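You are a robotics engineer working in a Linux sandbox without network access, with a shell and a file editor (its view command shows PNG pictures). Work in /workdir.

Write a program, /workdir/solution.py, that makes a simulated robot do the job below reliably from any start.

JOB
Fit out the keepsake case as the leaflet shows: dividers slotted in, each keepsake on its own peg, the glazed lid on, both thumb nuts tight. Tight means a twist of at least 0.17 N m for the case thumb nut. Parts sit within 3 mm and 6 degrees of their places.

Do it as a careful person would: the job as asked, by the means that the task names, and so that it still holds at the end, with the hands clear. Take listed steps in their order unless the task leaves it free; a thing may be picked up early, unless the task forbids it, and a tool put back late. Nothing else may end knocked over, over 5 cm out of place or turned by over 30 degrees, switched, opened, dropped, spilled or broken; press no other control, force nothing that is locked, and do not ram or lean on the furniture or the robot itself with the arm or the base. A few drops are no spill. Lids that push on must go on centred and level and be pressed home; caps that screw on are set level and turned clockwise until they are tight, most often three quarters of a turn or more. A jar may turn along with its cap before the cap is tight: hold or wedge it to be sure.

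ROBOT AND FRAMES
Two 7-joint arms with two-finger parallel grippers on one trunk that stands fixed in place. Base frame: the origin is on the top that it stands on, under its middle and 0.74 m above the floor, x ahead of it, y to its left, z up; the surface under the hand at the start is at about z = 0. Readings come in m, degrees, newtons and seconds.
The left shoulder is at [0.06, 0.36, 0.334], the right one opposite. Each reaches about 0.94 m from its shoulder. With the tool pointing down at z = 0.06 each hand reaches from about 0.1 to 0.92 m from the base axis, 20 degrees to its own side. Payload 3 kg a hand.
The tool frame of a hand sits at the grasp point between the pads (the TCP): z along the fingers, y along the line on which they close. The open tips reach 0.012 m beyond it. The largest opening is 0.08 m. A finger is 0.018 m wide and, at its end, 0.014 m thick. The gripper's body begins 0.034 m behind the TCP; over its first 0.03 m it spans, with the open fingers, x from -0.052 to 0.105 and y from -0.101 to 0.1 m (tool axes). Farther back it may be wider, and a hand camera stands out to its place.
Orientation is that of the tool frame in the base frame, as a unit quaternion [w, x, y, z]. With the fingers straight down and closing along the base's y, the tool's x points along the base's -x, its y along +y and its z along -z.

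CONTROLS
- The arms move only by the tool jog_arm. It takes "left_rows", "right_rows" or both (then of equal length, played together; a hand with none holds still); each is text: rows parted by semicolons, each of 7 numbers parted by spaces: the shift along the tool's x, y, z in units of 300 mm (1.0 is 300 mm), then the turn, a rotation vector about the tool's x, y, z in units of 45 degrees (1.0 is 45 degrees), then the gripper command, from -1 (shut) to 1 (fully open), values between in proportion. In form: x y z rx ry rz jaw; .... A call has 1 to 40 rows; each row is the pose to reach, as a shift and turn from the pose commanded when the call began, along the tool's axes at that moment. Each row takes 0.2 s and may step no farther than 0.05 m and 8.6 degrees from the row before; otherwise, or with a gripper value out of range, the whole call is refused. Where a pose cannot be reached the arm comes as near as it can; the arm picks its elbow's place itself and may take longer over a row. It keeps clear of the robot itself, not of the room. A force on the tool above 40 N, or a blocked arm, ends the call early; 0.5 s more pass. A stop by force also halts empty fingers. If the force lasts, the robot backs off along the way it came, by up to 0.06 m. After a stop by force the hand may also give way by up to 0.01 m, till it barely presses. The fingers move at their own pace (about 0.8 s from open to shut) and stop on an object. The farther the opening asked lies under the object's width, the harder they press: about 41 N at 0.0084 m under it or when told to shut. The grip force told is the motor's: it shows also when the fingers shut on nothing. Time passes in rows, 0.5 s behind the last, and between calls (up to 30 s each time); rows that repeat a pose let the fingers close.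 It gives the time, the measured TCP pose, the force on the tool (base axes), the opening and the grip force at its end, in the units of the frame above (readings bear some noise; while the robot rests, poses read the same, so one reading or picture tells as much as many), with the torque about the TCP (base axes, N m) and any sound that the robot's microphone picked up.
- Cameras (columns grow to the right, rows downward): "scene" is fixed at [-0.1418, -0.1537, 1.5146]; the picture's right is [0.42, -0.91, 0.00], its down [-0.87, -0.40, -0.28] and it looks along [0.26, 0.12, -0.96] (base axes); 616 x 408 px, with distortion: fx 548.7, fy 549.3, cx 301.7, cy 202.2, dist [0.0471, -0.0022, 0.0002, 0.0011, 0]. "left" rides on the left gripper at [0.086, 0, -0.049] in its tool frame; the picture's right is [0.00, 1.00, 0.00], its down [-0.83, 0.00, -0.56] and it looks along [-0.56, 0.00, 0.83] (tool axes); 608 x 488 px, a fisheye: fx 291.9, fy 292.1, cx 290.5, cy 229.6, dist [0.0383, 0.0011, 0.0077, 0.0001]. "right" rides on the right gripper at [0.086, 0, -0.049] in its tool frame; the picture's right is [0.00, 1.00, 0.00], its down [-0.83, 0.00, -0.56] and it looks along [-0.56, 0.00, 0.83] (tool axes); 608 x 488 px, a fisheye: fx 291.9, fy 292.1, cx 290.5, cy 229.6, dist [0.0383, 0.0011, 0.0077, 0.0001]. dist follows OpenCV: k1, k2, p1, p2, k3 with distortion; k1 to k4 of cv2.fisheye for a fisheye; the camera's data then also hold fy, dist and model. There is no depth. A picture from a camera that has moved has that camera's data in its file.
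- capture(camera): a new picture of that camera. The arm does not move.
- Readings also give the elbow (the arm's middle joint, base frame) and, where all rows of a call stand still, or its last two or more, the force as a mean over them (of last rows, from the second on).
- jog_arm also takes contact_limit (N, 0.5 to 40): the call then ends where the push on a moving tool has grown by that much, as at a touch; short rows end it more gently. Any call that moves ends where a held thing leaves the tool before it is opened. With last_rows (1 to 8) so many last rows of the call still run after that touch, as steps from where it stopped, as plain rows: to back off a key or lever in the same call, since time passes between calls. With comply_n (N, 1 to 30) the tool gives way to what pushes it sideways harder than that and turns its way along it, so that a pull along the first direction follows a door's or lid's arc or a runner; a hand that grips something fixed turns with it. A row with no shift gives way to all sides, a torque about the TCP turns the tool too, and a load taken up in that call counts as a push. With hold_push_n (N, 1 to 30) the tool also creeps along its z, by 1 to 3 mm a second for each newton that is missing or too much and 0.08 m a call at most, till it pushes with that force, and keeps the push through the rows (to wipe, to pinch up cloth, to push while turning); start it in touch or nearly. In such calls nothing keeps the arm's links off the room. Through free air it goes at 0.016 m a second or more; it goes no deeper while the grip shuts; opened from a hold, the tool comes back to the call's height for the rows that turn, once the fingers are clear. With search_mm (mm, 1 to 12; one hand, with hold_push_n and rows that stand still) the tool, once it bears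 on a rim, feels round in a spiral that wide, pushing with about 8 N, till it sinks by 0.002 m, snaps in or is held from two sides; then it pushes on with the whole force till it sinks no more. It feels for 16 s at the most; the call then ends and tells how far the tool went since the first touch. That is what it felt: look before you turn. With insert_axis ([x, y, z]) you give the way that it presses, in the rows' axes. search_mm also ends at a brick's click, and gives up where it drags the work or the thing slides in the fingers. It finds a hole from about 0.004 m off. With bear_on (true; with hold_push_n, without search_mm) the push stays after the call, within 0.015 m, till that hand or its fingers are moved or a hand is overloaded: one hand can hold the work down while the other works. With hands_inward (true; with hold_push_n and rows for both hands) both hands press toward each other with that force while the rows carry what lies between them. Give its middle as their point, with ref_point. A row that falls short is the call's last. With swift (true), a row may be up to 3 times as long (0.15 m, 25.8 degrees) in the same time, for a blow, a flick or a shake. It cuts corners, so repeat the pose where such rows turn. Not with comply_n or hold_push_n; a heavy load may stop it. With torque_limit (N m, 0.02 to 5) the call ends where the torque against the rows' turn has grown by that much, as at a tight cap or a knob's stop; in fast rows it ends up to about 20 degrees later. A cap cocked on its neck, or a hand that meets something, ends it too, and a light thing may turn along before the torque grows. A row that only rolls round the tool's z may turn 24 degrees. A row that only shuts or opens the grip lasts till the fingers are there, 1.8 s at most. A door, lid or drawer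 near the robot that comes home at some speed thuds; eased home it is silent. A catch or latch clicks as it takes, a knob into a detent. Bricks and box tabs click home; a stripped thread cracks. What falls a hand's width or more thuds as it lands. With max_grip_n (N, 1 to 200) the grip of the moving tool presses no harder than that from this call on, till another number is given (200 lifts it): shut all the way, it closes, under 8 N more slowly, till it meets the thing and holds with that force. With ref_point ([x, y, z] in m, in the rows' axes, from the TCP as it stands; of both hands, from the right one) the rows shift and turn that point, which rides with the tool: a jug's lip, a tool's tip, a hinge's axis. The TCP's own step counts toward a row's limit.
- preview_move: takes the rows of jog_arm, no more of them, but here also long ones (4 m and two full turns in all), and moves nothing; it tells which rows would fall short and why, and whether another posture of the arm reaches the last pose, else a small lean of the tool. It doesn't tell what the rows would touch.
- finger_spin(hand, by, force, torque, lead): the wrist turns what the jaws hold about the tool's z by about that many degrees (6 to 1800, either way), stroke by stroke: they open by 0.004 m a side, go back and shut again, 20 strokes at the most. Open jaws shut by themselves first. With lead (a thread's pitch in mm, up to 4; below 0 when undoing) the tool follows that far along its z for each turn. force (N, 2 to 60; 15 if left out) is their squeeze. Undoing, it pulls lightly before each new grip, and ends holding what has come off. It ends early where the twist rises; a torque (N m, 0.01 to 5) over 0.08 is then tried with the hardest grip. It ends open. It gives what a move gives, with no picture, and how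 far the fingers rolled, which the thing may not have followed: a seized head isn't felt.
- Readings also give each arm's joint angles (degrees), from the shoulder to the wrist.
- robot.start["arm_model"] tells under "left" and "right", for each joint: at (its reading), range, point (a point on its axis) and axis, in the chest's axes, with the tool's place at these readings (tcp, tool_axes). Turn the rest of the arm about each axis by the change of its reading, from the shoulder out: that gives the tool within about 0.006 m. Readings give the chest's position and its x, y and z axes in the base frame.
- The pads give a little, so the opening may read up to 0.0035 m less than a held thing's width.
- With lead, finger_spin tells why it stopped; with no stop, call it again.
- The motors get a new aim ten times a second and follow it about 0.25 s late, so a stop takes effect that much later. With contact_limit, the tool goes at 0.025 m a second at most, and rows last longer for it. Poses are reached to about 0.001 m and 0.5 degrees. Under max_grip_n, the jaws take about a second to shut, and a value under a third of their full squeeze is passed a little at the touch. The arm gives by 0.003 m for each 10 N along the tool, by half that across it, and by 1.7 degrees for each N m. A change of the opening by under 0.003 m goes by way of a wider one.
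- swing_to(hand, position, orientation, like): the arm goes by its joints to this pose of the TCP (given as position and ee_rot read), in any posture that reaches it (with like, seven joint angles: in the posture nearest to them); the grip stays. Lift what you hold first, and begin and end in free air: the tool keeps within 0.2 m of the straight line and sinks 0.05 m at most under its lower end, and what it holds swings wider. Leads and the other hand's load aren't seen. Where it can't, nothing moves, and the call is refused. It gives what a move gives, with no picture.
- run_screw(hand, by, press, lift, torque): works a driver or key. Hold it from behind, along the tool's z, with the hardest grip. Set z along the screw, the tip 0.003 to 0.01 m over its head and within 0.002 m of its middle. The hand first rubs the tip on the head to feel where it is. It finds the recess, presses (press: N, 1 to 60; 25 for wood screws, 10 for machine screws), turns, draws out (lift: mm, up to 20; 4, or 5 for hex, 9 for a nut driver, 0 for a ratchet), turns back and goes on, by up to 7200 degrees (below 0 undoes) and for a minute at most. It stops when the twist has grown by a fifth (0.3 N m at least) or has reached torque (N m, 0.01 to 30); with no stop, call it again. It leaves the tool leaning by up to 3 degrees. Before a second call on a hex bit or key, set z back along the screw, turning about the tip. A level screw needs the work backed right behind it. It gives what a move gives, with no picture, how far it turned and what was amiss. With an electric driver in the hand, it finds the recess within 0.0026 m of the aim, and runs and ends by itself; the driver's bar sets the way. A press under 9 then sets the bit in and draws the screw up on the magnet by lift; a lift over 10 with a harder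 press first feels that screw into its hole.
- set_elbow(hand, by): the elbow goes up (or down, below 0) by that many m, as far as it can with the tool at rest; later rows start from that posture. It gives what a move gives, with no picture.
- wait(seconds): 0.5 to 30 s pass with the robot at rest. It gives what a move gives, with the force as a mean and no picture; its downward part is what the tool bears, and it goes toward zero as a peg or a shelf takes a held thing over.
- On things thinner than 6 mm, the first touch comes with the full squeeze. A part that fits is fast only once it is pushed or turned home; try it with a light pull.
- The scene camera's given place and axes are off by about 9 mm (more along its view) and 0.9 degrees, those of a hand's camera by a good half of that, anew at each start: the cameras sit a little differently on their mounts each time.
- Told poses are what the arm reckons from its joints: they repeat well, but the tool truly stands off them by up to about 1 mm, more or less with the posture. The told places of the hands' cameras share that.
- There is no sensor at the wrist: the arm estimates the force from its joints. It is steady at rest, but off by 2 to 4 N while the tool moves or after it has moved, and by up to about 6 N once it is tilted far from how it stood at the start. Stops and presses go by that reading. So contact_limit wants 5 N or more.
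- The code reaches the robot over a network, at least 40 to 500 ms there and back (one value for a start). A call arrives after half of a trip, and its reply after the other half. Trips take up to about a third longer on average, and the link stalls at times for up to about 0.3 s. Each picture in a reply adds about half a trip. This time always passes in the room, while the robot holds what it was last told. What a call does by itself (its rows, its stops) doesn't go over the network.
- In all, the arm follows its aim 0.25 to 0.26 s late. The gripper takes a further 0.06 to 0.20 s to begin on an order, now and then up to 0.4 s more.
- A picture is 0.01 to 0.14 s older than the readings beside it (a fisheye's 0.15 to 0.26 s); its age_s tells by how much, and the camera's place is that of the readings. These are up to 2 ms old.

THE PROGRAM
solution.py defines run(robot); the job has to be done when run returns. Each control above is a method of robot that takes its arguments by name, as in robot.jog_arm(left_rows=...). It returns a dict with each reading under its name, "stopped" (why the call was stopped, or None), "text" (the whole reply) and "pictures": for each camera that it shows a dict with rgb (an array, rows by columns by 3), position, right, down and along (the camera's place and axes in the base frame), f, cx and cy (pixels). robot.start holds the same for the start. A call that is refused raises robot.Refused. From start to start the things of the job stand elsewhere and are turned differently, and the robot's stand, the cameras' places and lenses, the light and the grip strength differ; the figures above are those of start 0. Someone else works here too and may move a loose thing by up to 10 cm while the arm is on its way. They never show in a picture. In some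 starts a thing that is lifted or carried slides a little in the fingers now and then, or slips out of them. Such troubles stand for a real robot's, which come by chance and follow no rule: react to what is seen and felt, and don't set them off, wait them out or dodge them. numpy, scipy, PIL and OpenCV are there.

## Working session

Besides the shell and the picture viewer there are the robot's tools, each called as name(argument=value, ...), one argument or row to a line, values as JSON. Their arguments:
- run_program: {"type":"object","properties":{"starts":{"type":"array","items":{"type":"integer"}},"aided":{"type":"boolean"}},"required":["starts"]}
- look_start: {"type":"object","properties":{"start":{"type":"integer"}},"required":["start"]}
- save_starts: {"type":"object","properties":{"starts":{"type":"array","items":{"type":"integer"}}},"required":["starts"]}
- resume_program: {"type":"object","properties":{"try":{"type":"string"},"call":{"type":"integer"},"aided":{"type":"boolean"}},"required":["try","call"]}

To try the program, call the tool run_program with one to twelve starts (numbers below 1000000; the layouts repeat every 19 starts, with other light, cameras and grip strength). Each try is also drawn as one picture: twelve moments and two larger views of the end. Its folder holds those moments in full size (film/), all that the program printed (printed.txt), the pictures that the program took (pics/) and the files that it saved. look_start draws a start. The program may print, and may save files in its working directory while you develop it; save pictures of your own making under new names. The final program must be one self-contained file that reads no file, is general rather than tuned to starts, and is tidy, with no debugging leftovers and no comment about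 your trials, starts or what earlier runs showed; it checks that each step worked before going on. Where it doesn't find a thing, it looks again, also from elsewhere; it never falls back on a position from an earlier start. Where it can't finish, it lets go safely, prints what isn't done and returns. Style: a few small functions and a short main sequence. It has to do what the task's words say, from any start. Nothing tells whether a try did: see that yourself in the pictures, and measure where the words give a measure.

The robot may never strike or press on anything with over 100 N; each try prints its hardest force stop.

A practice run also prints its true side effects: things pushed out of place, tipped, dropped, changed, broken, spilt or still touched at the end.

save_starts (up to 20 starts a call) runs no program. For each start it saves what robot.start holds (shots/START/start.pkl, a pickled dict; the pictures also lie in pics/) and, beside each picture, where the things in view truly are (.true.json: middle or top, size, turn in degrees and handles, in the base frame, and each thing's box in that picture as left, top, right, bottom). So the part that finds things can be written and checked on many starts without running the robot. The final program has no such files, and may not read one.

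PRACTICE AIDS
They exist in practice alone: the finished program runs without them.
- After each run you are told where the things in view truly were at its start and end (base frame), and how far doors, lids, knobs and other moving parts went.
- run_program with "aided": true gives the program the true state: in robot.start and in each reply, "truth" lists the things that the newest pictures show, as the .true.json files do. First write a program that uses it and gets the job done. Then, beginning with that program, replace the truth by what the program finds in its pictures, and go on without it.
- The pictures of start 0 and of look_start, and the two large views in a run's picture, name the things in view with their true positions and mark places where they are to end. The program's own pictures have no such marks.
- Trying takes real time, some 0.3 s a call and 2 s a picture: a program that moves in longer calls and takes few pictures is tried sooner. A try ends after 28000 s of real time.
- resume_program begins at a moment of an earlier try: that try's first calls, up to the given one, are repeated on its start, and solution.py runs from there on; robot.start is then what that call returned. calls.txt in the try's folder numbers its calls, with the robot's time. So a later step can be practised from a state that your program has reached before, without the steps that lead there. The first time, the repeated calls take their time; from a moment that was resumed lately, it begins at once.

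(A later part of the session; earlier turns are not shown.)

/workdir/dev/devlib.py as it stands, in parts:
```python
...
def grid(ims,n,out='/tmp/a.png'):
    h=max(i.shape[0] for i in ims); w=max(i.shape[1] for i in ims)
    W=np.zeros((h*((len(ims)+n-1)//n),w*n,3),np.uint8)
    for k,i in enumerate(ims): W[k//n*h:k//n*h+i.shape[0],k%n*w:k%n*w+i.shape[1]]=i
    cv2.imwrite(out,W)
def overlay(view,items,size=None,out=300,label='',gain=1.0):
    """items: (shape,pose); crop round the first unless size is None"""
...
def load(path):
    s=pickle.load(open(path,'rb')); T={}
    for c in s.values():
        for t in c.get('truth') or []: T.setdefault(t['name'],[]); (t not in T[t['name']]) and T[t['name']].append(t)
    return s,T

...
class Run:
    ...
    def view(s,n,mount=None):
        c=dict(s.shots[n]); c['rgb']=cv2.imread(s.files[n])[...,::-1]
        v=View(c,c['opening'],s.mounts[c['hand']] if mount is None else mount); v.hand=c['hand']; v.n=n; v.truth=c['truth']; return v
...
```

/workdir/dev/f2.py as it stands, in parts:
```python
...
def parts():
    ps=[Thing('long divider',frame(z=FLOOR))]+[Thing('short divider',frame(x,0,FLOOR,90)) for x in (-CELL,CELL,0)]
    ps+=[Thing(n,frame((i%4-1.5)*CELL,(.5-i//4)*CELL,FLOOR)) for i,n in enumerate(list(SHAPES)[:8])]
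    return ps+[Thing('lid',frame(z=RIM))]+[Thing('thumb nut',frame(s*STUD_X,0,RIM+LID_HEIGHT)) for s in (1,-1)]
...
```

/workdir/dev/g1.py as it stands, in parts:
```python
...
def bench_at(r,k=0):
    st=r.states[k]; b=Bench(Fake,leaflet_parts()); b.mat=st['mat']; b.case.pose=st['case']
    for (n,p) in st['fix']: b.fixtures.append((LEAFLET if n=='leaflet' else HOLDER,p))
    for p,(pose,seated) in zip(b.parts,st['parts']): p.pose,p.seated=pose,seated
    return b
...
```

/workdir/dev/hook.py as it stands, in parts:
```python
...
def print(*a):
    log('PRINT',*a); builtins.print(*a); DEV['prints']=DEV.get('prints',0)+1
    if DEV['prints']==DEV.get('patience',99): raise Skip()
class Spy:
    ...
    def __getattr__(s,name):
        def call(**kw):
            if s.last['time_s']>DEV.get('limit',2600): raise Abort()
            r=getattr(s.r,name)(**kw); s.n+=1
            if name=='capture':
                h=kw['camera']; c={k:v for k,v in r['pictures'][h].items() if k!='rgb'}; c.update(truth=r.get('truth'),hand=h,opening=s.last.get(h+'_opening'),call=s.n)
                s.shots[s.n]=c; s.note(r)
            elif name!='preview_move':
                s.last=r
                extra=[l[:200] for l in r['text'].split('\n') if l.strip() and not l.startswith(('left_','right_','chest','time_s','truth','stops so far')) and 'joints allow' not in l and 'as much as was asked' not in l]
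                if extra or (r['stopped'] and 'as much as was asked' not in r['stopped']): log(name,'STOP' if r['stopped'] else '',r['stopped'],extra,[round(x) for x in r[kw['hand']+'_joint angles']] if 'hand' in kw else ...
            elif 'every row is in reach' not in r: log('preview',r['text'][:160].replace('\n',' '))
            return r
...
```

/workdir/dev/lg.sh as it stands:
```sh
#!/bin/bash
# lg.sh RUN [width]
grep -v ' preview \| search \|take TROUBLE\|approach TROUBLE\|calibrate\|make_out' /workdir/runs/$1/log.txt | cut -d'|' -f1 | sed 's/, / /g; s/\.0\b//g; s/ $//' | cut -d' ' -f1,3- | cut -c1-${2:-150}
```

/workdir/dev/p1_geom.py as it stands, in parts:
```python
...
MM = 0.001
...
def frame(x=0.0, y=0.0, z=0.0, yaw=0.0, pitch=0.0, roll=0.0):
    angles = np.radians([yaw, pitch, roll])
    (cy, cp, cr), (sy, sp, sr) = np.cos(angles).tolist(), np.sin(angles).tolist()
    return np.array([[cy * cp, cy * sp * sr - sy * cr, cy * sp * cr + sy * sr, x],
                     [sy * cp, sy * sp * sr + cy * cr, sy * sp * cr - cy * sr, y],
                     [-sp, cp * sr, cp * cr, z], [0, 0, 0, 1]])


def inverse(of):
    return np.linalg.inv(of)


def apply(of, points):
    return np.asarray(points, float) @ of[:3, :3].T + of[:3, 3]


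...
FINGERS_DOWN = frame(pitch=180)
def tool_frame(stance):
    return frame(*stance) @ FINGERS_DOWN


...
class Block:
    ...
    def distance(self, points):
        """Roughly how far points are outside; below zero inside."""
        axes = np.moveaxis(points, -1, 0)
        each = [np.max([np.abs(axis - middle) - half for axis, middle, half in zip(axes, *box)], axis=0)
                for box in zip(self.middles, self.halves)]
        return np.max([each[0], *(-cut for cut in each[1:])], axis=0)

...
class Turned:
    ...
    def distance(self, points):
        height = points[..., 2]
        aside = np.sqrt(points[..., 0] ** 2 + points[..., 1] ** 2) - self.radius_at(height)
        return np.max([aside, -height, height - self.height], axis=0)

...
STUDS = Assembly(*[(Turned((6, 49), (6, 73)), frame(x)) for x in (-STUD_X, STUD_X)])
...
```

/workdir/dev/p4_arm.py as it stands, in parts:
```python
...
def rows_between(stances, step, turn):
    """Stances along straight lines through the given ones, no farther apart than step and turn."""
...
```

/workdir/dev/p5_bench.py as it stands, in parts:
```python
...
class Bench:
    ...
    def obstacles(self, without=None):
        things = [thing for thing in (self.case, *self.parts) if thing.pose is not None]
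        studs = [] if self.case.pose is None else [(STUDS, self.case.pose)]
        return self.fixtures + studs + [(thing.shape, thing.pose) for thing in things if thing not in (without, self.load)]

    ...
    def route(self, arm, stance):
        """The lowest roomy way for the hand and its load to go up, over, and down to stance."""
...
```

```bash
cd /workdir/dev; ./lg.sh 025_start34 170 | head -40; echo; ./lg.sh 025_start45 170; echo; ./lg.sh 025_start42 170
```

```text
#0 layout 15 [4 5 6 11]
#65 ===== urchin shell cpu 41
#67 approach left [267.2 -153.1 30.8 -90 0 -0] direct True
#76 close_in at [267 -153 20] err [0.4 0.8 0] tilt 0/0
#79 take width 28.4 in hand [0.2 0 -22.2 90 -0.1 0.1]
#83 look_at_load change [0 0 0 -0 0 0] at [388 159 77] err [-0.8 0.6 0.2] tilt 7/8
#83 take_aim goal [386.7 156.8 39.1 -45.2 -0.1 6.8] case [357.7 65.2 9 -90.1] [0.357 0.065 0.046]
#85 lower left 0.9 lag [-0.1 0 0.9 -0.1] F [-1.6 0.5 1.4 -0.17 0.03 0.14]
#91 TRUTH-CHANGE keepsake case [0.357 0.065 0.046] -> [0.36 0.069 0.046] tilt 0
#91 check_seat TROUBLE it does not sit in its place 0.81/98
#91 PRINT urchin shell: it does not sit in its place
#337 PRINT urchin shell: it is nowhere to be seen
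#411 END cpu 397 rss 326 MB

#0 layout 7 [0 1 2 3 6 11]
#64 ===== long divider cpu 39
#69 approach right [289.6 232 34.2 89.9 -0 -0] direct True
#78 close_in at [289 216 20] err [-0.2 0.5 -1.6] tilt 0/0
#81 take width 3.4 in hand [-16.9 -0.1 -26.6 -179.8 0.1 0.1]
#85 look_at_load change [0.2 -0.4 -0 -0.4 0 -0.1] at [407 215 80] err [-0.7 0.3 -1.5] tilt 0/0
#85 take_aim goal [407 231.7 43.7 90.2 0.2 0.1] case [406.7 215.1 9 -90] [0.407 0.215 0.046]
#88 lower left 15.4 lag [0.2 0.6 15.4 -0.1] F [-0.4 0.4 1.6 0.31 -0.08 0.05]
#88 goes_in MISS
#89 PRINT long divider: it does not go in
#94 lower left -0.8 lag [0.1 -0.3 -0.8 -0.1] F [1.2 0 3.3 0.01 0.2 0.21]
#97 set_down BAD at [300 0 22] err [-108 -215 -59] tilt 0/0
#99 approach right [283 0.1 35 179.8 -0 0] direct True
#101 TRUTH-CHANGE long divider [0.408 0.215 0.081] -> [0.3 0 0.022] tilt 0
#108 close_in at [301 0 21] err [1.2 0.1 -0.6] tilt 0/0
#111 take width 3.4 in hand [-17.8 -0 -25.7 180 -0.1 0]
#115 look_at_load change [-1.2 -0.3 -0.1 -0.2 0 0] at [407 216 79] err [-0.1 -0.3 -0.5] tilt 0/0
#115 take_aim goal [406.7 231.2 43.1 90.3 -0 0.2] case [406.3 215.4 9 -90] [0.407 0.215 0.046]
#118 lower left -0.9 lag [-0.7 0.1 -0.9 0] F [1.3 -1.1 2.1 0.11 0.14 0.08]
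#124 check_seat at [406 215 30] err [0.3 1.4 0] tilt 0/0 fit [0.3 -0 -1.7 0.1 0 0.1]
#124 ===== short divider cpu 43
#126 approach right [242.2 157.1 34.4 90.2 0 0] direct True
#135 close_in at [242 136 21] err [-0.3 0.6 -0.6] tilt 0/0
#138 take width 3.4 in hand [-22.2 -0 -26 180 0.3 0.1]
#142 look_at_load change [0.3 -0.5 -0 -0.1 0 0.1] at [407 277 80] err [-0.2 -0.3 -1.1] tilt 0/0
#142 take_aim goal [383.4 277 42.7 180.5 0.1 0.3] case [406.5 214.9 9 -89.7] [0.406 0.215 0.046]
#145 lower left -0.4 lag [0.1 -0.1 -0.4 -0] F [3 -1.9 4 0.11 0.36 -0.08]
#151 check_seat at [406 277 30] err [0.1 -0.1 0] tilt 0/0 fit [-0 0 -0.1 -0.1 0 0]
#151 ===== short divider cpu 45
#153 approach right [197.4 236.9 34.3 90.1 -0 0] direct True
#162 close_in at [197 216 21] err [-0.2 0.6 -0.7] tilt 0/0
#165 take width 3.4 in hand [-21.6 0.2 -26.2 179.8 0 -0.1]
#169 look_at_load change [0.4 -0.2 -0 0.1 -0 0.1] at [406 153 80] err [-0.6 0.4 -0.7] tilt 0/1
#169 take_aim goal [428.3 152.4 42.9 0.3 -0 -0] case [406.3 215 9 -89.8] [0.406 0.215 0.046]
#172 lower left -0.5 lag [0.4 0 -0.5 0.1] F [3.1 0.7 3.1 0.27 0.16 0.16]
#178 check_seat at [407 153 30] err [-0.5 1 0] tilt 0/0 fit [-0 -0.2 -0 -0.1 0 -0.3]
#178 ===== short divider cpu 46
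#180 approach right [242.2 261.2 34.3 90.1 -0 0] direct True
#189 close_in at [242 296 21] err [-0.2 0.6 -0.7] tilt 0/0
#192 take width 3.4 in hand [34.1 0 -25.9 -180 -0.1 0]
#196 look_at_load change [0.7 -0.3 -0 -0.4 0 -0] at [407 215 79] err [-0 -0.3 -0.5] tilt 0/0
#196 take_aim goal [439.5 214.6 42.6 180.6 -0.1 0.1] case [406.2 214.4 9 -89.8] [0.406 0.214 0.046]
#199 lower left -0.6 lag [0.6 0.1 -0.6 0.2] F [1 -1 3.3 0.16 0.17 0.03]
#205 check_seat at [406 214 30] err [0.2 0.4 0] tilt 0/0 fit [0 0.2 0 0.3 -0 0.1]
#205 ===== thread reel cpu 48
#220 TRUTH-CHANGE thread reel [0.127 -0.027 0.013] -> [0.06 -0.069 0.013] tilt 90
#220 look_closer BAD at [127 -27 13] err [66.9 42 -0] tilt 88/90 doubtful False
#222 approach right [118.1 -25.3 16.2 169.6 -0 0] direct False
#224 close_in TROUBLE it is not where it was 89:0.32/146 89:0.30/147
#224 PRINT thread reel: it is not where it was
#241 look_closer at [60 -69 12] err [0.4 0.2 -1.4] tilt 90/90 doubtful True
#255 look_closer at [61 -69 12] err [0.7 0.2 -0.5] tilt 87/90 doubtful False
#263 approach right [53 -69.6 15.5 174.3 -27 0] direct False
#272 close_in at [60 -69 12] err [0.2 -0.2 -0.8] tilt 93/90
#275 take width 25 in hand [-21.5 -4.4 6.1 171.4 64.4 162.1]
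#278 lower left 1.5 lag [0.3 -0.3 1.5 0.2] F [0.4 0.5 1.1 0.04 -0.26 0.01]
#281 set_down BAD at [320 -40 22] err [260 29 9] tilt 90/90
#285 TRUTH-CHANGE thread reel [0.06 -0.069 0.013] -> [0.319 -0.042 0.022] tilt 90
#297 look_closer at [319 -42 22] err [-0.2 -0.2 -0.4] tilt 89/90 doubtful False
#299 approach right [318.8 -32.4 27.5 89.5 39 0] direct False
#308 close_in at [318 -42 22] err [-0.6 -0.5 0.1] tilt 90/90
#311 take width 25 in hand [-15.8 0 -20.7 -9.9 50.3 -7.6]
#314 lower left 1.9 lag [0 0.1 1.9 -0.1] F [0.3 2.8 0.2 -0.33 -0.06 0.03]
#317 set_down BAD at [400 0 27] err [81 42 4.8] tilt 8/90
#321 TRUTH-CHANGE thread reel [0.319 -0.042 0.022] -> [0.4 -0.002 0.025] tilt 0
#329 look_closer at [400 -2 25] err [0.1 0.1 0.3] tilt 0/0 doubtful False
#331 approach right [400.1 -1.9 42.3 90 -0 -0] direct True
#340 close_in at [400 -2 25] err [-0 0.4 0.1] tilt 0/0
#343 take width 24.8 in hand [0.6 0 -33.2 -89.8 0.1 0.2]
#345 jog_arm STOP stopped in row 10 (right hand): the held thing left the tool; the commanded pose is now the measured one ['heard: thud' 'stopped in row 10 (right hand):
#345 take_aim TROUBLE it slipped out of the fingers
#345 PRINT thread reel: it slipped out of the fingers
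#351 TRUTH-CHANGE thread reel [0.4 -0.002 0.025] -> [0.403 0.012 0.025] tilt 0
#383 approach left [404.1 12.2 43 -135 0 0] direct True
#392 close_in at [405 12 26] err [1.7 0.2 0.9] tilt 0/0
#395 take width 25 in hand [0.2 0 -32.9 134.8 0.1 -0.2]
#399 look_at_load change [0 0 0 -0 0 0] at [439 184 83] err [-1.1 0.2 0.8] tilt 0/1
#399 take_aim goal [438.4 183.3 50.4 0.3 0.2 -0.1] case [407.6 214.4 9 -89.6] [0.406 0.214 0.046]
#401 lower left 0.7 lag [-0.5 0 0.7 -0.1] F [-0.8 -0.6 1.7 -0.04 0.06 -0.05]
#405 END cpu 101 rss 267 MB

#0 layout 4 [9 10 12]
#1 jog_arm  None ['head pan tilt: [10.4 65.7]']
#2 jog_arm  None ['head pan tilt: [10.4 65.7]']
#3 swing_to  None ['head pan tilt: [10.4 65.7]'] [33 -32 -58 127 -28 74 -11]
#4 jog_arm  None ['head pan tilt: [10.4 65.7]']
#5 jog_arm  None ['head pan tilt: [10.4 65.7]']
#6 swing_to  None ['head pan tilt: [10.4 65.7]'] [34 -32 -58 127 -28 74 -11]
#8 jog_arm  None ['head pan tilt: [10.4 65.7]']
#9 wait  None ['head pan tilt: [10.4 65.7]']
#12 jog_arm  None ['head pan tilt: [10.4 65.7]']
#13 wait  None ['head pan tilt: [10.4 65.7]']
#16 jog_arm  None ['head pan tilt: [10.4 65.7]']
#17 wait  None ['head pan tilt: [10.4 65.7]']
#20 jog_arm  None ['head pan tilt: [10.4 65.7]']
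#21 wait  None ['head pan tilt: [10.4 65.7]']
#24 jog_arm  None ['head pan tilt: [10.4 65.7]']
#25 wait  None ['head pan tilt: [10.4 65.7]']
#28 jog_arm  None ['head pan tilt: [10.4 65.7]']
#29 wait  None ['head pan tilt: [10.4 65.7]']
#32 jog_arm  None ['head pan tilt: [10.4 65.7]']
#33 wait  None ['head pan tilt: [10.4 65.7]']
#35 jog_arm  None ['head pan tilt: [10.4 65.7]']
#36 jog_arm  None ['head pan tilt: [10.4 65.7]']
#37 swing_to  None ['head pan tilt: [10.4 65.7]'] [34 -32 -58 127 -28 74 -11]
#39 jog_arm  None ['head pan tilt: [10.4 65.7]']
#40 wait  None ['head pan tilt: [10.4 65.7]']
#43 jog_arm  None ['head pan tilt: [10.4 65.7]']
#44 wait  None ['head pan tilt: [10.4 65.7]']
#47 jog_arm  None ['head pan tilt: [10.4 65.7]']
#48 wait  None ['head pan tilt: [10.4 65.7]']
#51 jog_arm  None ['head pan tilt: [10.4 65.7]']
#52 wait  None ['head pan tilt: [10.4 65.7]']
#55 jog_arm  None ['head pan tilt: [10.4 65.7]']
#56 wait  None ['head pan tilt: [10.4 65.7]']
#59 jog_arm  None ['head pan tilt: [10.4 65.7]']
#60 wait  None ['head pan tilt: [10.4 65.7]']
#63 jog_arm  None ['head pan tilt: [10.4 65.7]']
#64 wait  None ['head pan tilt: [10.4 65.7]']
#65 ===== chess pawn cpu 43
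#67 jog_arm  None ['head pan tilt: [10.4 65.7]']
#68 wait  None ['head pan tilt: [10.4 65.7]']
#71 jog_arm  None ['head pan tilt: [10.4 65.7]']
#72 wait  None ['head pan tilt: [10.4 65.7]']
#75 jog_arm  None ['head pan tilt: [10.4 65.7]']
#76 wait  None ['head pan tilt: [10.4 65.7]']
#77 look_closer at [126 -13 9] err [-0 -0.5 -0.9] tilt 100/99 doubtful False
#79 jog_arm  None ['head pan tilt: [10.4 65.7]']
#79 approach left [114.6 -12.3 15.1 -181.4 -0 0] direct False
#80 wait  None ['head pan tilt: [10.4 65.7]']
#82 jog_arm  None ['head pan tilt: [10.4 65.7]']
#83 wait  None ['head pan tilt: [10.4 65.7]']
#85 jog_arm  None ['head pan tilt: [10.4 65.7]']
#86 wait  None ['head pan tilt: [10.4 65.7]']
#88 jog_arm  None ['head pan tilt: [10.4 65.7]']
#88 close_in at [125 -12 9] err [-0.6 -0.4 -1.2] tilt 100/99
#89 jog_arm  None ['head pan tilt: [10.4 65.7]']
#90 jog_arm  None ['head pan tilt: [10.4 65.7]']
#91 jog_arm  None ['head pan tilt: [10.4 65.7]']
#91 take width 16.7 in hand [-30 0.1 -2.6 -151.3 78.4 -151.7]
#93 jog_arm  None ['head pan tilt: [10.4 65.7]']
#94 jog_arm  None ['head pan tilt: [10.4 65.7]']
#94 lower left -1 lag [-0 -0.4 -1 0] F [1.7 -0.9 3 0.05 0.27 0.12]
#95 jog_arm  None ['head pan tilt: [10.4 65.7]']
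#96 jog_arm  None ['head pan tilt: [10.4 65.7]']
#97 jog_arm  None ['head pan tilt: [10.4 65.7]']
#97 set_down BAD at [220 -100 22] err [94 -88 11.6] tilt 91/99
#99 jog_arm  None ['head pan tilt: [10.4 65.7]']
#100 wait  None ['head pan tilt: [10.4 65.7]']
#101 TRUTH-CHANGE chess pawn [0.126 -0.012 0.01] -> [0.22 -0.1 0.019] tilt 99
#103 jog_arm  None ['head pan tilt: [10.4 65.7]']
#104 wait  None ['head pan tilt: [10.4 65.7]']
#107 jog_arm  None ['head pan tilt: [10.4 65.7]']
#108 wait  None ['head pan tilt: [10.4 65.7]']
#109 look_closer at [221 -101 18] err [0.6 -0.7 -0.9] tilt 98/99 doubtful False
#111 jog_arm  None ['head pan tilt: [10.4 65.7]']
#111 approach left [231.8 -106.9 25.1 -209 -36 -0] direct False
#112 wait  None ['head pan tilt: [10.4 65.7]']
#114 jog_arm  None ['head pan tilt: [10.4 65.7]']
#115 wait  None ['head pan tilt: [10.4 65.7]']
#117 jog_arm  None ['head pan tilt: [10.4 65.7]']
#118 wait  None ['head pan tilt: [10.4 65.7]']
#120 jog_arm  None ['head pan tilt: [10.4 65.7]']
#120 close_in at [220 -100 18] err [-0.5 0.3 -1] tilt 97/99
#121 jog_arm  None ['head pan tilt: [10.4 65.7]']
#122 jog_arm  None ['head pan tilt: [10.4 65.7]']
#123 jog_arm  None ['head pan tilt: [10.4 65.7]']
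#123 take width 16.3 in hand [23.1 0 -21.8 -170.1 63.1 8.8]
#125 jog_arm  None ['head pan tilt: [10.4 65.7]']
#126 jog_arm STOP stopped in row 36 (left hand): the force on the tool changed by as much as was asked; the commanded pose now lies on the row's line as far along as the 
#126 lower left 2.3 lag [-0.5 -0.6 2.3 -0.2] F [-0.6 -1 1.4 0.01 -0.04 0.06]
#127 jog_arm  None ['head pan tilt: [10.4 65.7]']
#128 jog_arm  None ['head pan tilt: [10.4 65.7]']
#129 jog_arm  None ['head pan tilt: [10.4 65.7]']
#129 set_down BAD at [400 -80 28] err [180 20 9.1] tilt 0/99
#131 jog_arm  None ['head pan tilt: [10.4 65.7]']
#132 wait  None ['head pan tilt: [10.4 65.7]']
#135 jog_arm  None ['head pan tilt: [10.4 65.7]']
#136 wait  None ['head pan tilt: [10.4 65.7]']
#139 jog_arm  None ['head pan tilt: [10.4 65.7]']
#140 wait  None ['head pan tilt: [10.4 65.7]']
#141 look_closer at [399 -81 28] err [0.7 -0.9 -0.4] tilt 0/0 doubtful False
#143 jog_arm  None ['head pan tilt: [10.4 65.7]']
#143 approach left [398.7 -80.9 40.6 -135 -0 0] direct True
#144 wait  None ['head pan tilt: [10.4 65.7]']
#146 jog_arm  None ['head pan tilt: [10.4 65.7]']
#147 wait  None ['head pan tilt: [10.4 65.7]']
#149 jog_arm  None ['head pan tilt: [10.4 65.7]']
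#150 wait  None ['head pan tilt: [10.4 65.7]']
#152 jog_arm  None ['head pan tilt: [10.4 65.7]']
#152 close_in at [398 -81 27] err [0.2 -1.3 -1] tilt 0/0
#153 jog_arm  None ['head pan tilt: [10.4 65.7]']
#154 jog_arm  None ['head pan tilt: [10.4 65.7]']
#155 jog_arm  None ['head pan tilt: [10.4 65.7]']
#155 take width 16.5 in hand [0.5 -0.1 -31.8 135.2 0.2 0.1]
#157 jog_arm  None ['head pan tilt: [10.4 65.7]']
#158 wait  None ['head pan tilt: [10.4 65.7]']
#159 look_at_load change [-0 0 0 0 0 -0] at [370 147 86] err [0.4 -0.7 -0.3] tilt 0/0
#159 take_aim goal [369.4 148.9 49.2 -89.9 0.1 0.2] case [400.8 116.8 9 -89.9] [0.4 0.118 0.046]
#160 jog_arm  None ['head pan tilt: [10.4 65.7]']
#161 jog_arm  None ['head pan tilt: [10.4 65.7]']
#161 lower left -1.4 lag [0.8 -0.2 -1.4 -0.3] F [-1.1 -0.2 0.8 0.22 -0.09 0.14]
#162 jog_arm  None ['head pan tilt: [10.4 65.7]']
#163 jog_arm  None ['head pan tilt: [10.4 65.7]']
#164 jog_arm  None ['head pan tilt: [10.4 65.7]']
#165 jog_arm  None ['head pan tilt: [10.4 65.7]']
#166 wait  None ['head pan tilt: [10.4 65.7]']
#167 check_seat at [370 148 36] err [2.8 -1.3 0] tilt 0/0 fit [0.5 -2.3 -1.2 0 -1.1 0.5]
#167 ===== toy lighthouse cpu 71
#169 jog_arm  None ['head pan tilt: [10.4 65.7]']
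#170 wait  None ['head pan tilt: [10.4 65.7]']
#173 jog_arm  None ['head pan tilt: [10.4 65.7]']
#174 wait  None ['head pan tilt: [10.4 65.7]']
#177 jog_arm  None ['head pan tilt: [10.4 65.7]']
#178 wait  None ['head pan tilt: [10.4 65.7]']
#179 look_closer at [291 -268 11] err [0.9 -0.4 0.1] tilt 92/92 doubtful False
#180 jog_arm  None ['head pan tilt: [10.4 65.7]']
#181 jog_arm  None ['head pan tilt: [10.4 65.7]']
#182 swing_to  None ['head pan tilt: [10.4 65.7]'] [34 -32 -58 127 -28 74 -11]
#184 jog_arm  None ['head pan tilt: [10.4 65.7]']
#184 approach right [290.7 -275.9 16.5 98.2 -36 -0] direct False
#185 wait  None ['head pan tilt: [10.4 65.7]']
#187 jog_arm  None ['head pan tilt: [10.4 65.7]']
#188 wait  None ['head pan tilt: [10.4 65.7]']
#190 jog_arm  None ['head pan tilt: [10.4 65.7]']
#191 wait  None ['head pan tilt: [10.4 65.7]']
#193 jog_arm  None ['head pan tilt: [10.4 65.7]']
#193 close_in at [291 -269 11] err [0.6 -1 -0.2] tilt 92/92
#194 jog_arm  None ['head pan tilt: [10.4 65.7]']
#195 jog_arm  None ['head pan tilt: [10.4 65.7]']
#196 jog_arm  None ['head pan tilt: [10.4 65.7]']
#196 take width 20.7 in hand [18.8 -4.5 -19.3 -174.7 56 14.5]
#212 jog_arm  None ['right hand out of reach approached as far as the arm can: row 3 (row 3: joint 4 at its end (1 is at the shoulder); short by 0.01 m and 0 degrees)' 'h
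#213 jog_arm  None ['right hand out of reach approached as far as the arm can: row 1 (row 1: joint 4 at its end (1 is at the shoulder); short by 0.02 m and 0 degrees)' 'h
#213 set_down TROUBLE the right hand did not get through
#213 PRINT toy lighthouse: the right hand did not get through
#214 wait  None ['head pan tilt: [10.4 65.7]']
#215 jog_arm  None ["right hand out of reach approached as far as the arm can: row 2 (row 2: the arm would meet the robot's body; short by 0.007 m and 0 degrees)" 'head p
#215 PRINT The hand does not come free: the right hand did not get through
#231 jog_arm  None ['head pan tilt: [10.4 65.7]']
#232 swing_to  None ['head pan tilt: [10.4 65.7]'] [34 -32 -58 127 -28 74 -11]
#234 jog_arm  None ['head pan tilt: [10.4 65.7]']
#235 jog_arm STOP stopped in row 38 (right hand): the force on the tool changed by as much as was asked; the commanded pose now lies on the row's line as far along as the
#235 lower left 2.4 lag [-0.7 0.4 2.4 0.7] F [-0.7 -0.3 1.3 -0.09 -0.13 0.06]
#236 jog_arm  None ['head pan tilt: [10.4 65.7]']
#237 jog_arm  None ['head pan tilt: [10.4 65.7]']
#238 jog_arm  None ['head pan tilt: [10.4 65.7]']
#238 set_down BAD at [220 -120 30] err [-70 148 18.8] tilt 10/92
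#240 jog_arm  None ['head pan tilt: [10.4 65.7]']
#241 wait  None ['head pan tilt: [10.4 65.7]']
#242 TRUTH-CHANGE toy lighthouse [0.29 -0.268 0.011] -> [0.218 -0.119 0.028] tilt 0
#244 jog_arm  None ['head pan tilt: [10.4 65.7]']
#245 wait  None ['head pan tilt: [10.4 65.7]']
#248 jog_arm  None ['head pan tilt: [10.4 65.7]']
#249 wait  None ['head pan tilt: [10.4 65.7]']
#252 jog_arm  None ['head pan tilt: [10.4 65.7]']
#253 wait  None ['head pan tilt: [10.4 65.7]']
#255 jog_arm  None ['head pan tilt: [10.4 65.7]']
#256 swing_to  None ['head pan tilt: [10.4 65.7]'] [34 -32 -58 127 -28 74 -11]
#258 jog_arm  None ['head pan tilt: [10.4 65.7]']
#259 wait  None ['head pan tilt: [10.4 65.7]']
#262 jog_arm  None ['head pan tilt: [10.4 65.7]']
#263 wait  None ['head pan tilt: [10.4 65.7]']
#266 jog_arm  None ['head pan tilt: [10.4 65.7]']
#267 wait  None ['head pan tilt: [10.4 65.7]']
#270 jog_arm  None ['head pan tilt: [10.4 65.7]']
#271 wait  None ['head pan tilt: [10.4 65.7]']
#274 jog_arm  None ['head pan tilt: [10.4 65.7]']
#275 wait  None ['head pan tilt: [10.4 65.7]']
#278 jog_arm  None ['head pan tilt: [10.4 65.7]']
#279 wait  None ['head pan tilt: [10.4 65.7]']
#282 jog_arm  None ['head pan tilt: [10.4 65.7]']
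#283 wait  None ['head pan tilt: [10.4 65.7]']
#284 look_closer at [218 -120 28] err [0 -0.7 0.2] tilt 0/0 doubtful False
#286 jog_arm  None ['head pan tilt: [10.4 65.7]']
#286 approach left [218 -119.7 40.2 -120 -0 -0] direct True
#287 wait  None ['head pan tilt: [10.4 65.7]']
#289 jog_arm  None ['head pan tilt: [10.4 65.7]']
#290 wait  None ['head pan tilt: [10.4 65.7]']
#292 jog_arm  None ['head pan tilt: [10.4 65.7]']
#293 wait  None ['head pan tilt: [10.4 65.7]']
#295 jog_arm  None ['head pan tilt: [10.4 65.7]']
#295 close_in at [218 -120 28] err [-0.2 -0.9 -0.3] tilt 0/0
#296 jog_arm  None ['head pan tilt: [10.4 65.7]']
#297 jog_arm  None ['head pan tilt: [10.4 65.7]']
#298 jog_arm  None ['head pan tilt: [10.4 65.7]']
#298 take width 20.4 in hand [0.3 0 -31.6 120 -0 -0]
#300 jog_arm  None ['head pan tilt: [10.4 65.7]']
#301 wait  None ['head pan tilt: [10.4 65.7]']
#302 look_at_load change [0 0 0 0 0 0] at [368 86 85] err [0.9 -0.3 -1.1] tilt 0/2
#302 take_aim goal [367.3 86.3 48.5 -44.4 0.1 0] case [398.3 116.8 9 -89.4] [0.398 0.118 0.046]
#303 jog_arm  None ['head pan tilt: [10.4 65.7]']
#304 jog_arm  None ['head pan tilt: [10.4 65.7]']
#304 lower left -0.1 lag [0.4 -0.6 -0.1 -0.1] F [-0.1 -0.3 6.3 0.35 -0.03 0.13]
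#305 jog_arm  None ['head pan tilt: [10.4 65.7]']
#306 jog_arm  None ['head pan tilt: [10.4 65.7]']
#307 jog_arm  None ['head pan tilt: [10.4 65.7]']
#308 jog_arm  None ['head pan tilt: [10.4 65.7]']
#309 wait  None ['head pan tilt: [10.4 65.7]']
#310 check_seat at [368 86 36] err [-0.4 -1.5 0] tilt 0/0 fit [-0.6 0.4 0.2 -0 -0.8 1.1]
#310 ===== lid cpu 90
#311 jog_arm  None ['head pan tilt: [10.4 65.7]']
#312 swing_to  None ['head pan tilt: [10.4 65.7]'] [34 -32 -58 127 -28 74 -11]
#316 jog_arm  None ['head pan tilt: [10.4 65.7]']
#317 jog_arm  None ['head pan tilt: [10.4 65.7]']
#317 approach right [303.4 335.9 25.8 13.4 -0.1 0.2] direct True
#318 wait  None ['head pan tilt: [10.4 65.7]']
#320 jog_arm  None ['head pan tilt: [10.4 65.7]']
#321 wait  None ['head pan tilt: [10.4 65.7]']
#323 jog_arm  None ['head pan tilt: [10.4 65.7]']
#324 wait  None ['head pan tilt: [10.4 65.7]']
#326 jog_arm  None ['head pan tilt: [10.4 65.7]']
#326 close_in at [289 401 16] err [0.5 -0.1 -0.6] tilt 0/0
#327 jog_arm  None ['head pan tilt: [10.4 65.7]']
#328 jog_arm  None ['head pan tilt: [10.4 65.7]']
#329 jog_arm  None ['head pan tilt: [10.4 65.7]']
#329 take width 15.6 in hand [0.1 66 -17.1 180 -0 0.1]
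#331 jog_arm  None ['head pan tilt: [10.4 65.7]']
#332 wait  None ['head pan tilt: [10.4 65.7]']
#333 TRUTH-CHANGE toy lighthouse [0.368 0.087 0.036] -> [0.368 0.077 0.036] tilt 0
#333 TRUTH-CHANGE chess pawn [0.367 0.149 0.036] -> [0.367 0.139 0.036] tilt 0
#333 TRUTH-CHANGE keepsake case [0.398 0.118 0.046] -> [0.398 0.108 0.046] tilt 0
#333 look_at_load change [-2.9 0.1 -3 -0.2 6.1 0] at [398 121 95] err [0.1 -0.2 -0.5] tilt 6/6
#333 take_aim goal [463.8 109 78.1 90.8 6.1 0.2] case [398.3 108.8 9 -89.4] [0.398 0.108 0.046]
#334 jog_arm  None ['head pan tilt: [10.4 65.7]']
#335 jog_arm  None ['head pan tilt: [10.4 65.7]']
#336 jog_arm STOP stopped in row 12 (right hand): the force on the tool changed by as much as was asked; the commanded pose now lies on the row's line as far along as the
#336 lower left 11.4 lag [-0 1.2 11.4 0.8] F [-0.7 -1.3 2.1 -0.08 -0.33 -0.05]
#336 goes_in MISS
#337 jog_arm  None ['head pan tilt: [10.4 65.7]']
#339 jog_arm  None ['head pan tilt: [10.4 65.7]']
#340 wait  None ['head pan tilt: [10.4 65.7]']
#341 TRUTH-CHANGE toy lighthouse [0.368 0.077 0.036] -> [0.368 0.064 0.036] tilt 0
#341 TRUTH-CHANGE chess pawn [0.367 0.139 0.036] -> [0.367 0.126 0.036] tilt 0
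#341 TRUTH-CHANGE keepsake case [0.398 0.108 0.046] -> [0.398 0.095 0.046] tilt 0
#341 look_at_load change [-1.7 0 0.4 0.1 5.4 0.3] at [398 109 98] err [0.7 -0 -0.9] tilt 5/5
#341 take_aim goal [464.7 108.5 77.8 90.7 11.4 0.5] case [399.1 108.5 9 -89.5] [0.398 0.095 0.046]
#342 jog_arm  None ['head pan tilt: [10.4 65.7]']
#343 jog_arm  None ['head pan tilt: [10.4 65.7]']
#344 jog_arm STOP stopped in row 14 (right hand): the force on the tool changed by as much as was asked; the commanded pose now lies on the row's line as far along as the
#344 lower left 11 lag [0.3 0.6 11 0.2] F [1.4 0.2 1.1 0.1 -0.03 -0.01]
#344 goes_in MISS
#345 jog_arm  None ['head pan tilt: [10.4 65.7]']
#347 jog_arm  None ['head pan tilt: [10.4 65.7]']
#348 wait  None ['head pan tilt: [10.4 65.7]']
#349 look_at_load change [-1.5 -0.2 1.7 -0.1 4.3 -1.1] at [399 109 99] err [0.3 0.9 -0.7] tilt 4/4
#349 take_aim goal [464.5 109.5 77.8 90.4 15.7 -0.5] case [398.9 111.5 9 -89.7] [0.398 0.095 0.046]
#350 jog_arm  None ['head pan tilt: [10.4 65.7]']
#351 jog_arm  None ['head pan tilt: [10.4 65.7]']
#352 jog_arm STOP stopped in row 12 (right hand): the force on the tool changed by as much as was asked; the commanded pose now lies on the row's line as far along as the
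#352 lower left 11.5 lag [1.2 -0.1 11.5 -0.1] F [2 -0.2 1.6 0.11 0.05 -0.09]
#352 goes_in MISS
#353 jog_arm  None ['head pan tilt: [10.4 65.7]']
#355 jog_arm  None ['head pan tilt: [10.4 65.7]']
#356 wait  None ['head pan tilt: [10.4 65.7]']
#357 look_at_load change [0.1 0 -0.1 0.2 5 0.3] at [398 110 98] err [0.1 0 -0] tilt 5/5
#357 take_aim goal [464.4 113.5 76.6 90.2 20.8 -0.3] case [398.8 110.4 9 -89.7] [0.398 0.095 0.046]
#358 jog_arm  None ['head pan tilt: [10.4 65.7]']
#359 jog_arm  None ['head pan tilt: [10.4 65.7]']
#360 jog_arm STOP stopped in row 11 (right hand): the force on the tool changed by as much as was asked; the commanded pose now lies on the row's line as far along as the
#360 lower left 13.2 lag [0.6 0 13.2 0.1] F [0.3 -0.5 0.6 -0.03 -0.08 0.07]
#360 goes_in MISS
#361 jog_arm  None ['head pan tilt: [10.4 65.7]']
#361 PRINT lid: it does not go in
#362 wait  None ['head pan tilt: [10.4 65.7]']
#363 jog_arm  None ['head pan tilt: [10.4 65.7]']
#365 jog_arm  None ['head pan tilt: [10.4 65.7]']
#366 jog_arm STOP stopped in row 37 (right hand): the force on the tool changed by as much as was asked; the commanded pose now lies on the row's line as far along as the
#366 lower left 4.5 lag [-0.1 -0.7 4.5 0.1] F [-2.4 -0.2 0.7 -0.36 -0.19 -0.02]
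#367 jog_arm  None ['head pan tilt: [10.4 65.7]']
#368 jog_arm  None ['head pan tilt: [10.4 65.7]']
#369 jog_arm  None ['head pan tilt: [10.4 65.7]']
#369 set_down BAD at [294 402 17] err [-103.7 291.5 -81] tilt 0/5
#370 jog_arm  None ['head pan tilt: [10.4 65.7]']
#371 jog_arm  None ['head pan tilt: [10.4 65.7]']
#372 swing_to  None ['head pan tilt: [10.4 65.7]'] [34 -32 -58 127 -28 74 -11]
#376 jog_arm  None ['head pan tilt: [10.4 65.7]']
#377 jog_arm  None ['head pan tilt: [10.4 65.7]']
#377 approach right [309.1 337.2 26.5 13 -0 0] direct True
#378 wait  None ['head pan tilt: [10.4 65.7]']
#379 TRUTH-CHANGE glazed case lid [0.398 0.11 0.098] -> [0.29 0.4 0.017] tilt 0
#380 jog_arm  None ['head pan tilt: [10.4 65.7]']
#381 wait  None ['head pan tilt: [10.4 65.7]']
#383 jog_arm  None ['head pan tilt: [10.4 65.7]']
#384 wait  None ['head pan tilt: [10.4 65.7]']
#386 jog_arm  None ['head pan tilt: [10.4 65.7]']
#386 close_in at [291 400 17] err [0.6 -0.4 -0.4] tilt 0/0
#387 jog_arm  None ['head pan tilt: [10.4 65.7]']
#388 jog_arm  None ['head pan tilt: [10.4 65.7]']
#389 jog_arm  None ['head pan tilt: [10.4 65.7]']
#389 take width 15.6 in hand [-0.4 66 -17.2 -179.9 -0.1 0.1]
#391 jog_arm  None ['head pan tilt: [10.4 65.7]']
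#392 wait  None ['head pan tilt: [10.4 65.7]']
#393 look_at_load change [-3.3 0 -1.4 -0.2 12.4 -0.3] at [399 112 98] err [0.9 -0 0.4] tilt 12/13
#393 take_aim goal [463 117.3 77.3 90.6 12.2 0] case [399.3 115.7 9 -89.5] [0.398 0.095 0.046]
#394 jog_arm  None ['head pan tilt: [10.4 65.7]']
#395 jog_arm  None ['head pan tilt: [10.4 65.7]']
#396 jog_arm STOP stopped in row 12 (right hand): the force on the tool changed by as much as was asked; the commanded pose now lies on the row's line as far along as the
#396 lower left 11.6 lag [1 0.6 11.6 0.7] F [-1.1 -0.7 1.6 0.08 -0.24 0.01]
#396 goes_in MISS
#397 jog_arm  None ['head pan tilt: [10.4 65.7]']
#399 jog_arm  None ['head pan tilt: [10.4 65.7]']
#400 wait  None ['head pan tilt: [10.4 65.7]']
#401 look_at_load change [-1.5 -0.1 0.3 -0 4.4 -0.6] at [398 116 99] err [0.2 1 -0.3] tilt 4/4
#401 take_aim goal [465.8 118.7 77.3 90.2 16.7 -0.8] case [398.7 117.1 9 -89.7] [0.398 0.095 0.046]
#402 jog_arm  None ['head pan tilt: [10.4 65.7]']
#403 jog_arm  None ['head pan tilt: [10.4 65.7]']
#403 END cpu 96 rss 237 MB
```

```bash
cd /workdir/dev; sed -i "s/'truth','stops so far')/'truth','stops so far','head pan')/" hook.py; sed -i "s/' preview /'head pan\\\\| preview /" lg.sh; cat lg.sh; for d in ../runs/02[12]_*; do awk -v d=$(basename $d) '/===== /{l=($4=="lid")} l&&/look_at_load|approach|TRUTH-CHANGE keepsake/{print d,$0}' $d/log.txt | cut -d'|' -f1 | sed 's/, / /g' | cut -c1-140; done | head -30; awk '/#348/,/#375/' ../runs/025_start32/log.txt | grep preview | cut -c1-200
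```

```text
#!/bin/bash
# lg.sh RUN [width]
grep -v 'head pan\| preview \| search \|take TROUBLE\|approach TROUBLE\|calibrate\|make_out' /workdir/runs/$1/log.txt | cut -d'|' -f1 | sed 's/, / /g; s/\.0\b//g; s/ $//' | cut -d' ' -f1,3- | cut -c1-${2:-150}
022_start18 #193 t327 approach left [363.0 410.1 26.7 -6.1 0.2 0.2] direct True 
022_start18 #237 t395 approach right [348.6 278.8 26.0 173.8 0.0 -0.3] direct True 
022_start18 #253 t414 look_at_load change [0.1 0.2 0.1 -0.3 -0.1 -0.2] at [406.0 12.0 98.0] err [0.4 -1.0 -0.7] tilt 0/0 
022_start18 #260 t422 look_at_load change [0.1 0.1 0.8 -0.1 0.0 0.7] at [405.0 9.0 100.0] err [-0.0 -0.6 -0.3] tilt 0/0 
022_start18 #267 t430 look_at_load change [0.1 0.0 0.0 0.0 0.1 0.0] at [404.0 10.0 98.0] err [0.3 -0.2 -0.9] tilt 0/0 
022_start18 #274 t437 look_at_load change [-0.3 -0.0 -0.1 0.0 0.4 -0.0] at [404.0 9.0 97.0] err [-0.0 -0.3 -0.9] tilt 0/0 
022_start18 #303 t499 approach left [361.8 326.7 26.1 -0.4 0.0 0.0] direct True 
022_start22 #141 t272 approach right [306.8 287.1 25.8 2.2 0.0 -0.1] direct True 
022_start22 #157 t298 jog_arm  None ['right hand out of reach approached as far as the arm can: row 12 (row 12: the arm would meet the other
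022_start24 #63 t104 approach left [328.6 518.5 26.1 -27.1 -0.1 0.2] direct True 
022_start24 #79 t124 look_at_load change [-0.0 -0.2 -0.1 -0.1 -0.2 0.0] at [405.0 114.0 99.0] err [-0.7 -0.9 -1.1] tilt 0/0 
022_start24 #86 t134 look_at_load change [0.2 -0.1 1.4 0.1 -0.1 -0.7] at [408.0 115.0 99.0] err [-0.3 -0.9 -1.2] tilt 0/0 
022_start24 #93 t141 look_at_load change [-0.2 -0.0 0.1 -0.1 -0.1 -0.1] at [407.0 117.0 98.0] err [-0.5 -0.3 -0.7] tilt 0/0 
022_start24 #100 t149 look_at_load change [0.1 -0.0 0.1 0.0 0.0 -0.1] at [407.0 116.0 98.0] err [-0.6 -0.0 -1.0] tilt 0/1 
022_start25 #93 t172 approach left [293.6 620.2 24.4 5.1 -0.6 -0.6] direct True 
022_start25 #109 t193 look_at_load change [0.4 0.1 -0.0 -0.1 0.7 -0.2] at [423.0 202.0 97.0] err [-0.3 -0.5 -1.8] tilt 0/0 
022_start25 #116 t202 look_at_load change [0.5 0.1 0.3 0.0 -2.1 0.2] at [422.0 204.0 98.0] err [-0.4 0.4 -1.7] tilt 2/2 
022_start25 #123 t211 look_at_load change [0.2 -0.1 -0.6 0.1 -2.1 -0.5] at [422.0 205.0 98.0] err [-0.7 0.4 -1.2] tilt 2/2 
022_start25 #130 t219 look_at_load change [0.2 0.1 0.7 -0.2 0.1 0.5] at [422.0 207.0 99.0] err [-0.8 -0.2 -1.0] tilt 0/0 
```

```bash
cd /workdir/dev; export OMP_NUM_THREADS=1; grep -n "^\s*17[5-7]\b" ../runs/025_start32/calls.txt | cut -c1-400; python - <<'EOF'
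from devlib import *
r=Run('025_start32'); r2=Run('025_start42')
ims=[overlay(r.view(n),[],None,600,str(n)) for n in (171,179)]+[overlay(r2.view(n),[],None,600,str(n)) for n in (333,393)]
grid(ims,2)
EOF
```

```text
175:175 331.9 s jog_arm
176:176 332.0 s preview_move
177:177 335.5 s jog_arm
```

View /tmp/a.png

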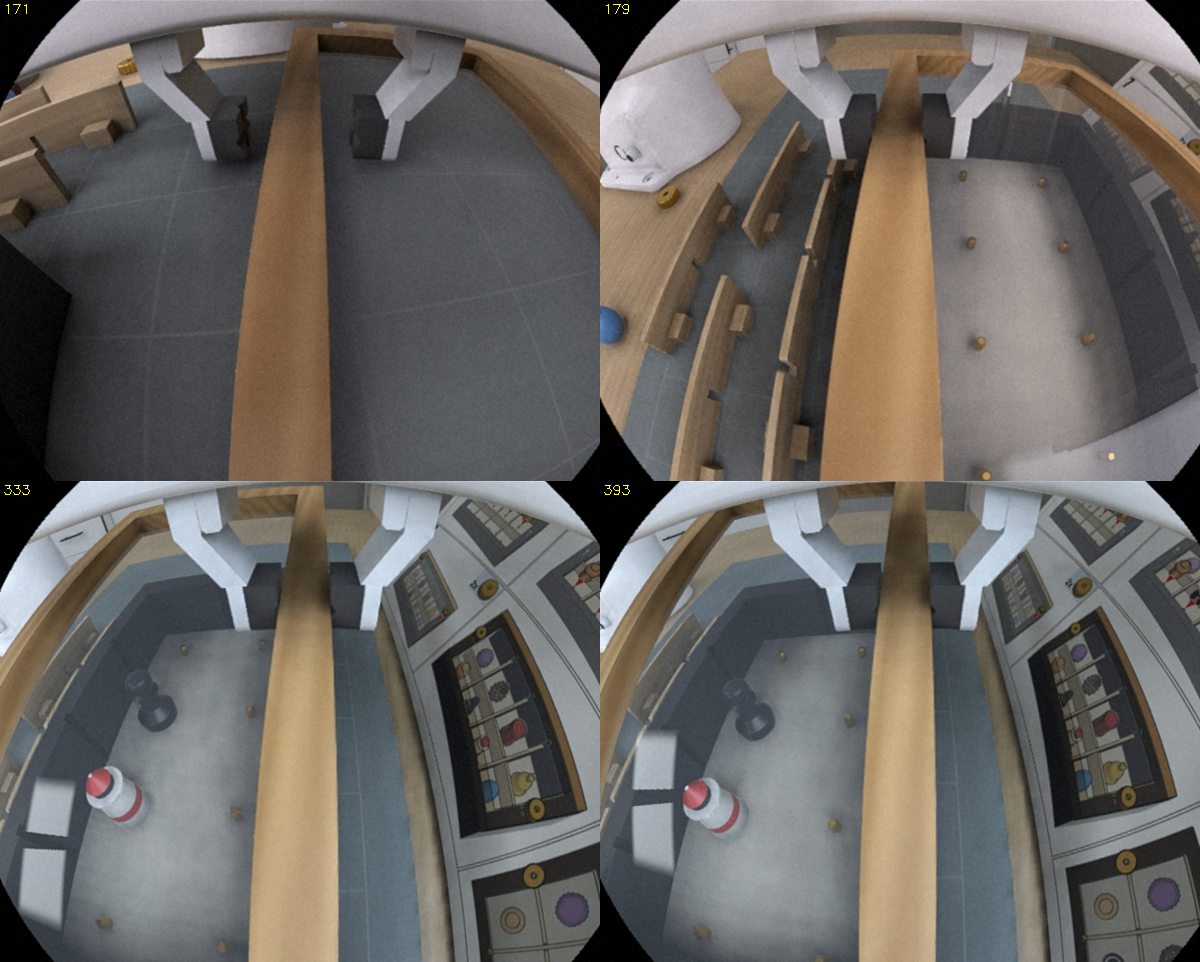

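```bash
cd /workdir/dev; export OMP_NUM_THREADS=1; cat f2.py | head -20; cat > k10.py <<'EOF'
from g1 import *
for name,k,a,goal,ih in (('025_start32',12,[285.2,383.7,46,172.5,0,0],[341,165,109,90,0,0],[0,-66,-17.6,180]),('025_start42',12,[303.4,335.9,46,13.4,0,0],[464,117,109,90.6,0,0],[0,66,-17.1,180]),('025_start41',12,[307,288,46,2.5,0,0],[473,115,109,90,0,0],[0,66,-17.1,180])):
    r=Run(name); b=bench_at(r,k); b.arm=b.arms[1]; b.load=b.parts[12]; b.load.pose=None
    S=np.array([MM]*3+[1]*3); b.arm.aim=a*S; b.arm.gap=0; b.in_hand=inverse(FINGERS_DOWN)@frame(*(np.array(ih)*S[:4]))
    way=b.route(b.arm,goal*S)
    print(name)
    for row in rows_between([b.arm.aim,*way],0.04,8):
        pts=apply(tool_frame(row)@b.in_hand,b.load.kind.skin)
        print((row/S).round().tolist()[:4],[round(1e3*s.distance(apply(inverse(p),pts)).min()) for s,p in b.obstacles()[:4]],round(1e3*STUDS.distance(apply(inverse(b.case.pose),pts)).min()))
EOF
python k10.py
```

```text
from f1 import *
def parts():
    ps=[Thing('long divider',frame(z=FLOOR))]+[Thing('short divider',frame(x,0,FLOOR,90)) for x in (-CELL,CELL,0)]
    ps+=[Thing(n,frame((i%4-1.5)*CELL,(.5-i//4)*CELL,FLOOR)) for i,n in enumerate(list(SHAPES)[:8])]
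    return ps+[Thing('lid',frame(z=RIM))]+[Thing('thumb nut',frame(s*STUD_X,0,RIM+LID_HEIGHT)) for s in (1,-1)]
class Fake:
    start=pickle.load(open('../shots/0/start.pkl','rb'))
def spy():
    g=sys.modules['devlib'].__dict__; o1,o2=g['rough_poses'],g['sharpen']; log=[]
    def fn(*a):
        r=o1(*a); log.append('['+','.join('%.0f'%(1e3*x.gain) for x in r)+']'); return r
    def sh(*a):
        r=o2(*a); log.append('%d:%.2f'%(lean(r.pose),r.support)); return r
    g['rough_poses'],g['sharpen']=fn,sh; o3=g['search']
    def se(b,t,s):
        del log[:]; t0=time.time(); o3(b,t,s); print('%-15s'%t.name,'NONE' if t.pose is None else err(t.kind,t.pose,TT[0]),' '.join(log),'%.1fs'%(time.time()-t0))
    g['search']=se
TT=[None]
if __name__=='__main__':
  spy()Traceback (most recent call last):
  File "/workdir/dev/k10.py", line 3, in <module>
    r=Run(name); b=bench_at(r,k); b.arm=b.arms[1]; b.load=b.parts[12]; b.load.pose=None
                   ~~~~~~~~^^^^^
  File "/workdir/dev/g1.py", line 5, in bench_at
    st=r.states[k]; b=Bench(Fake,leaflet_parts()); b.mat=st['mat']; b.case.pose=st['case']
       ~~~~~~~~^^^
IndexError: list index out of range
```

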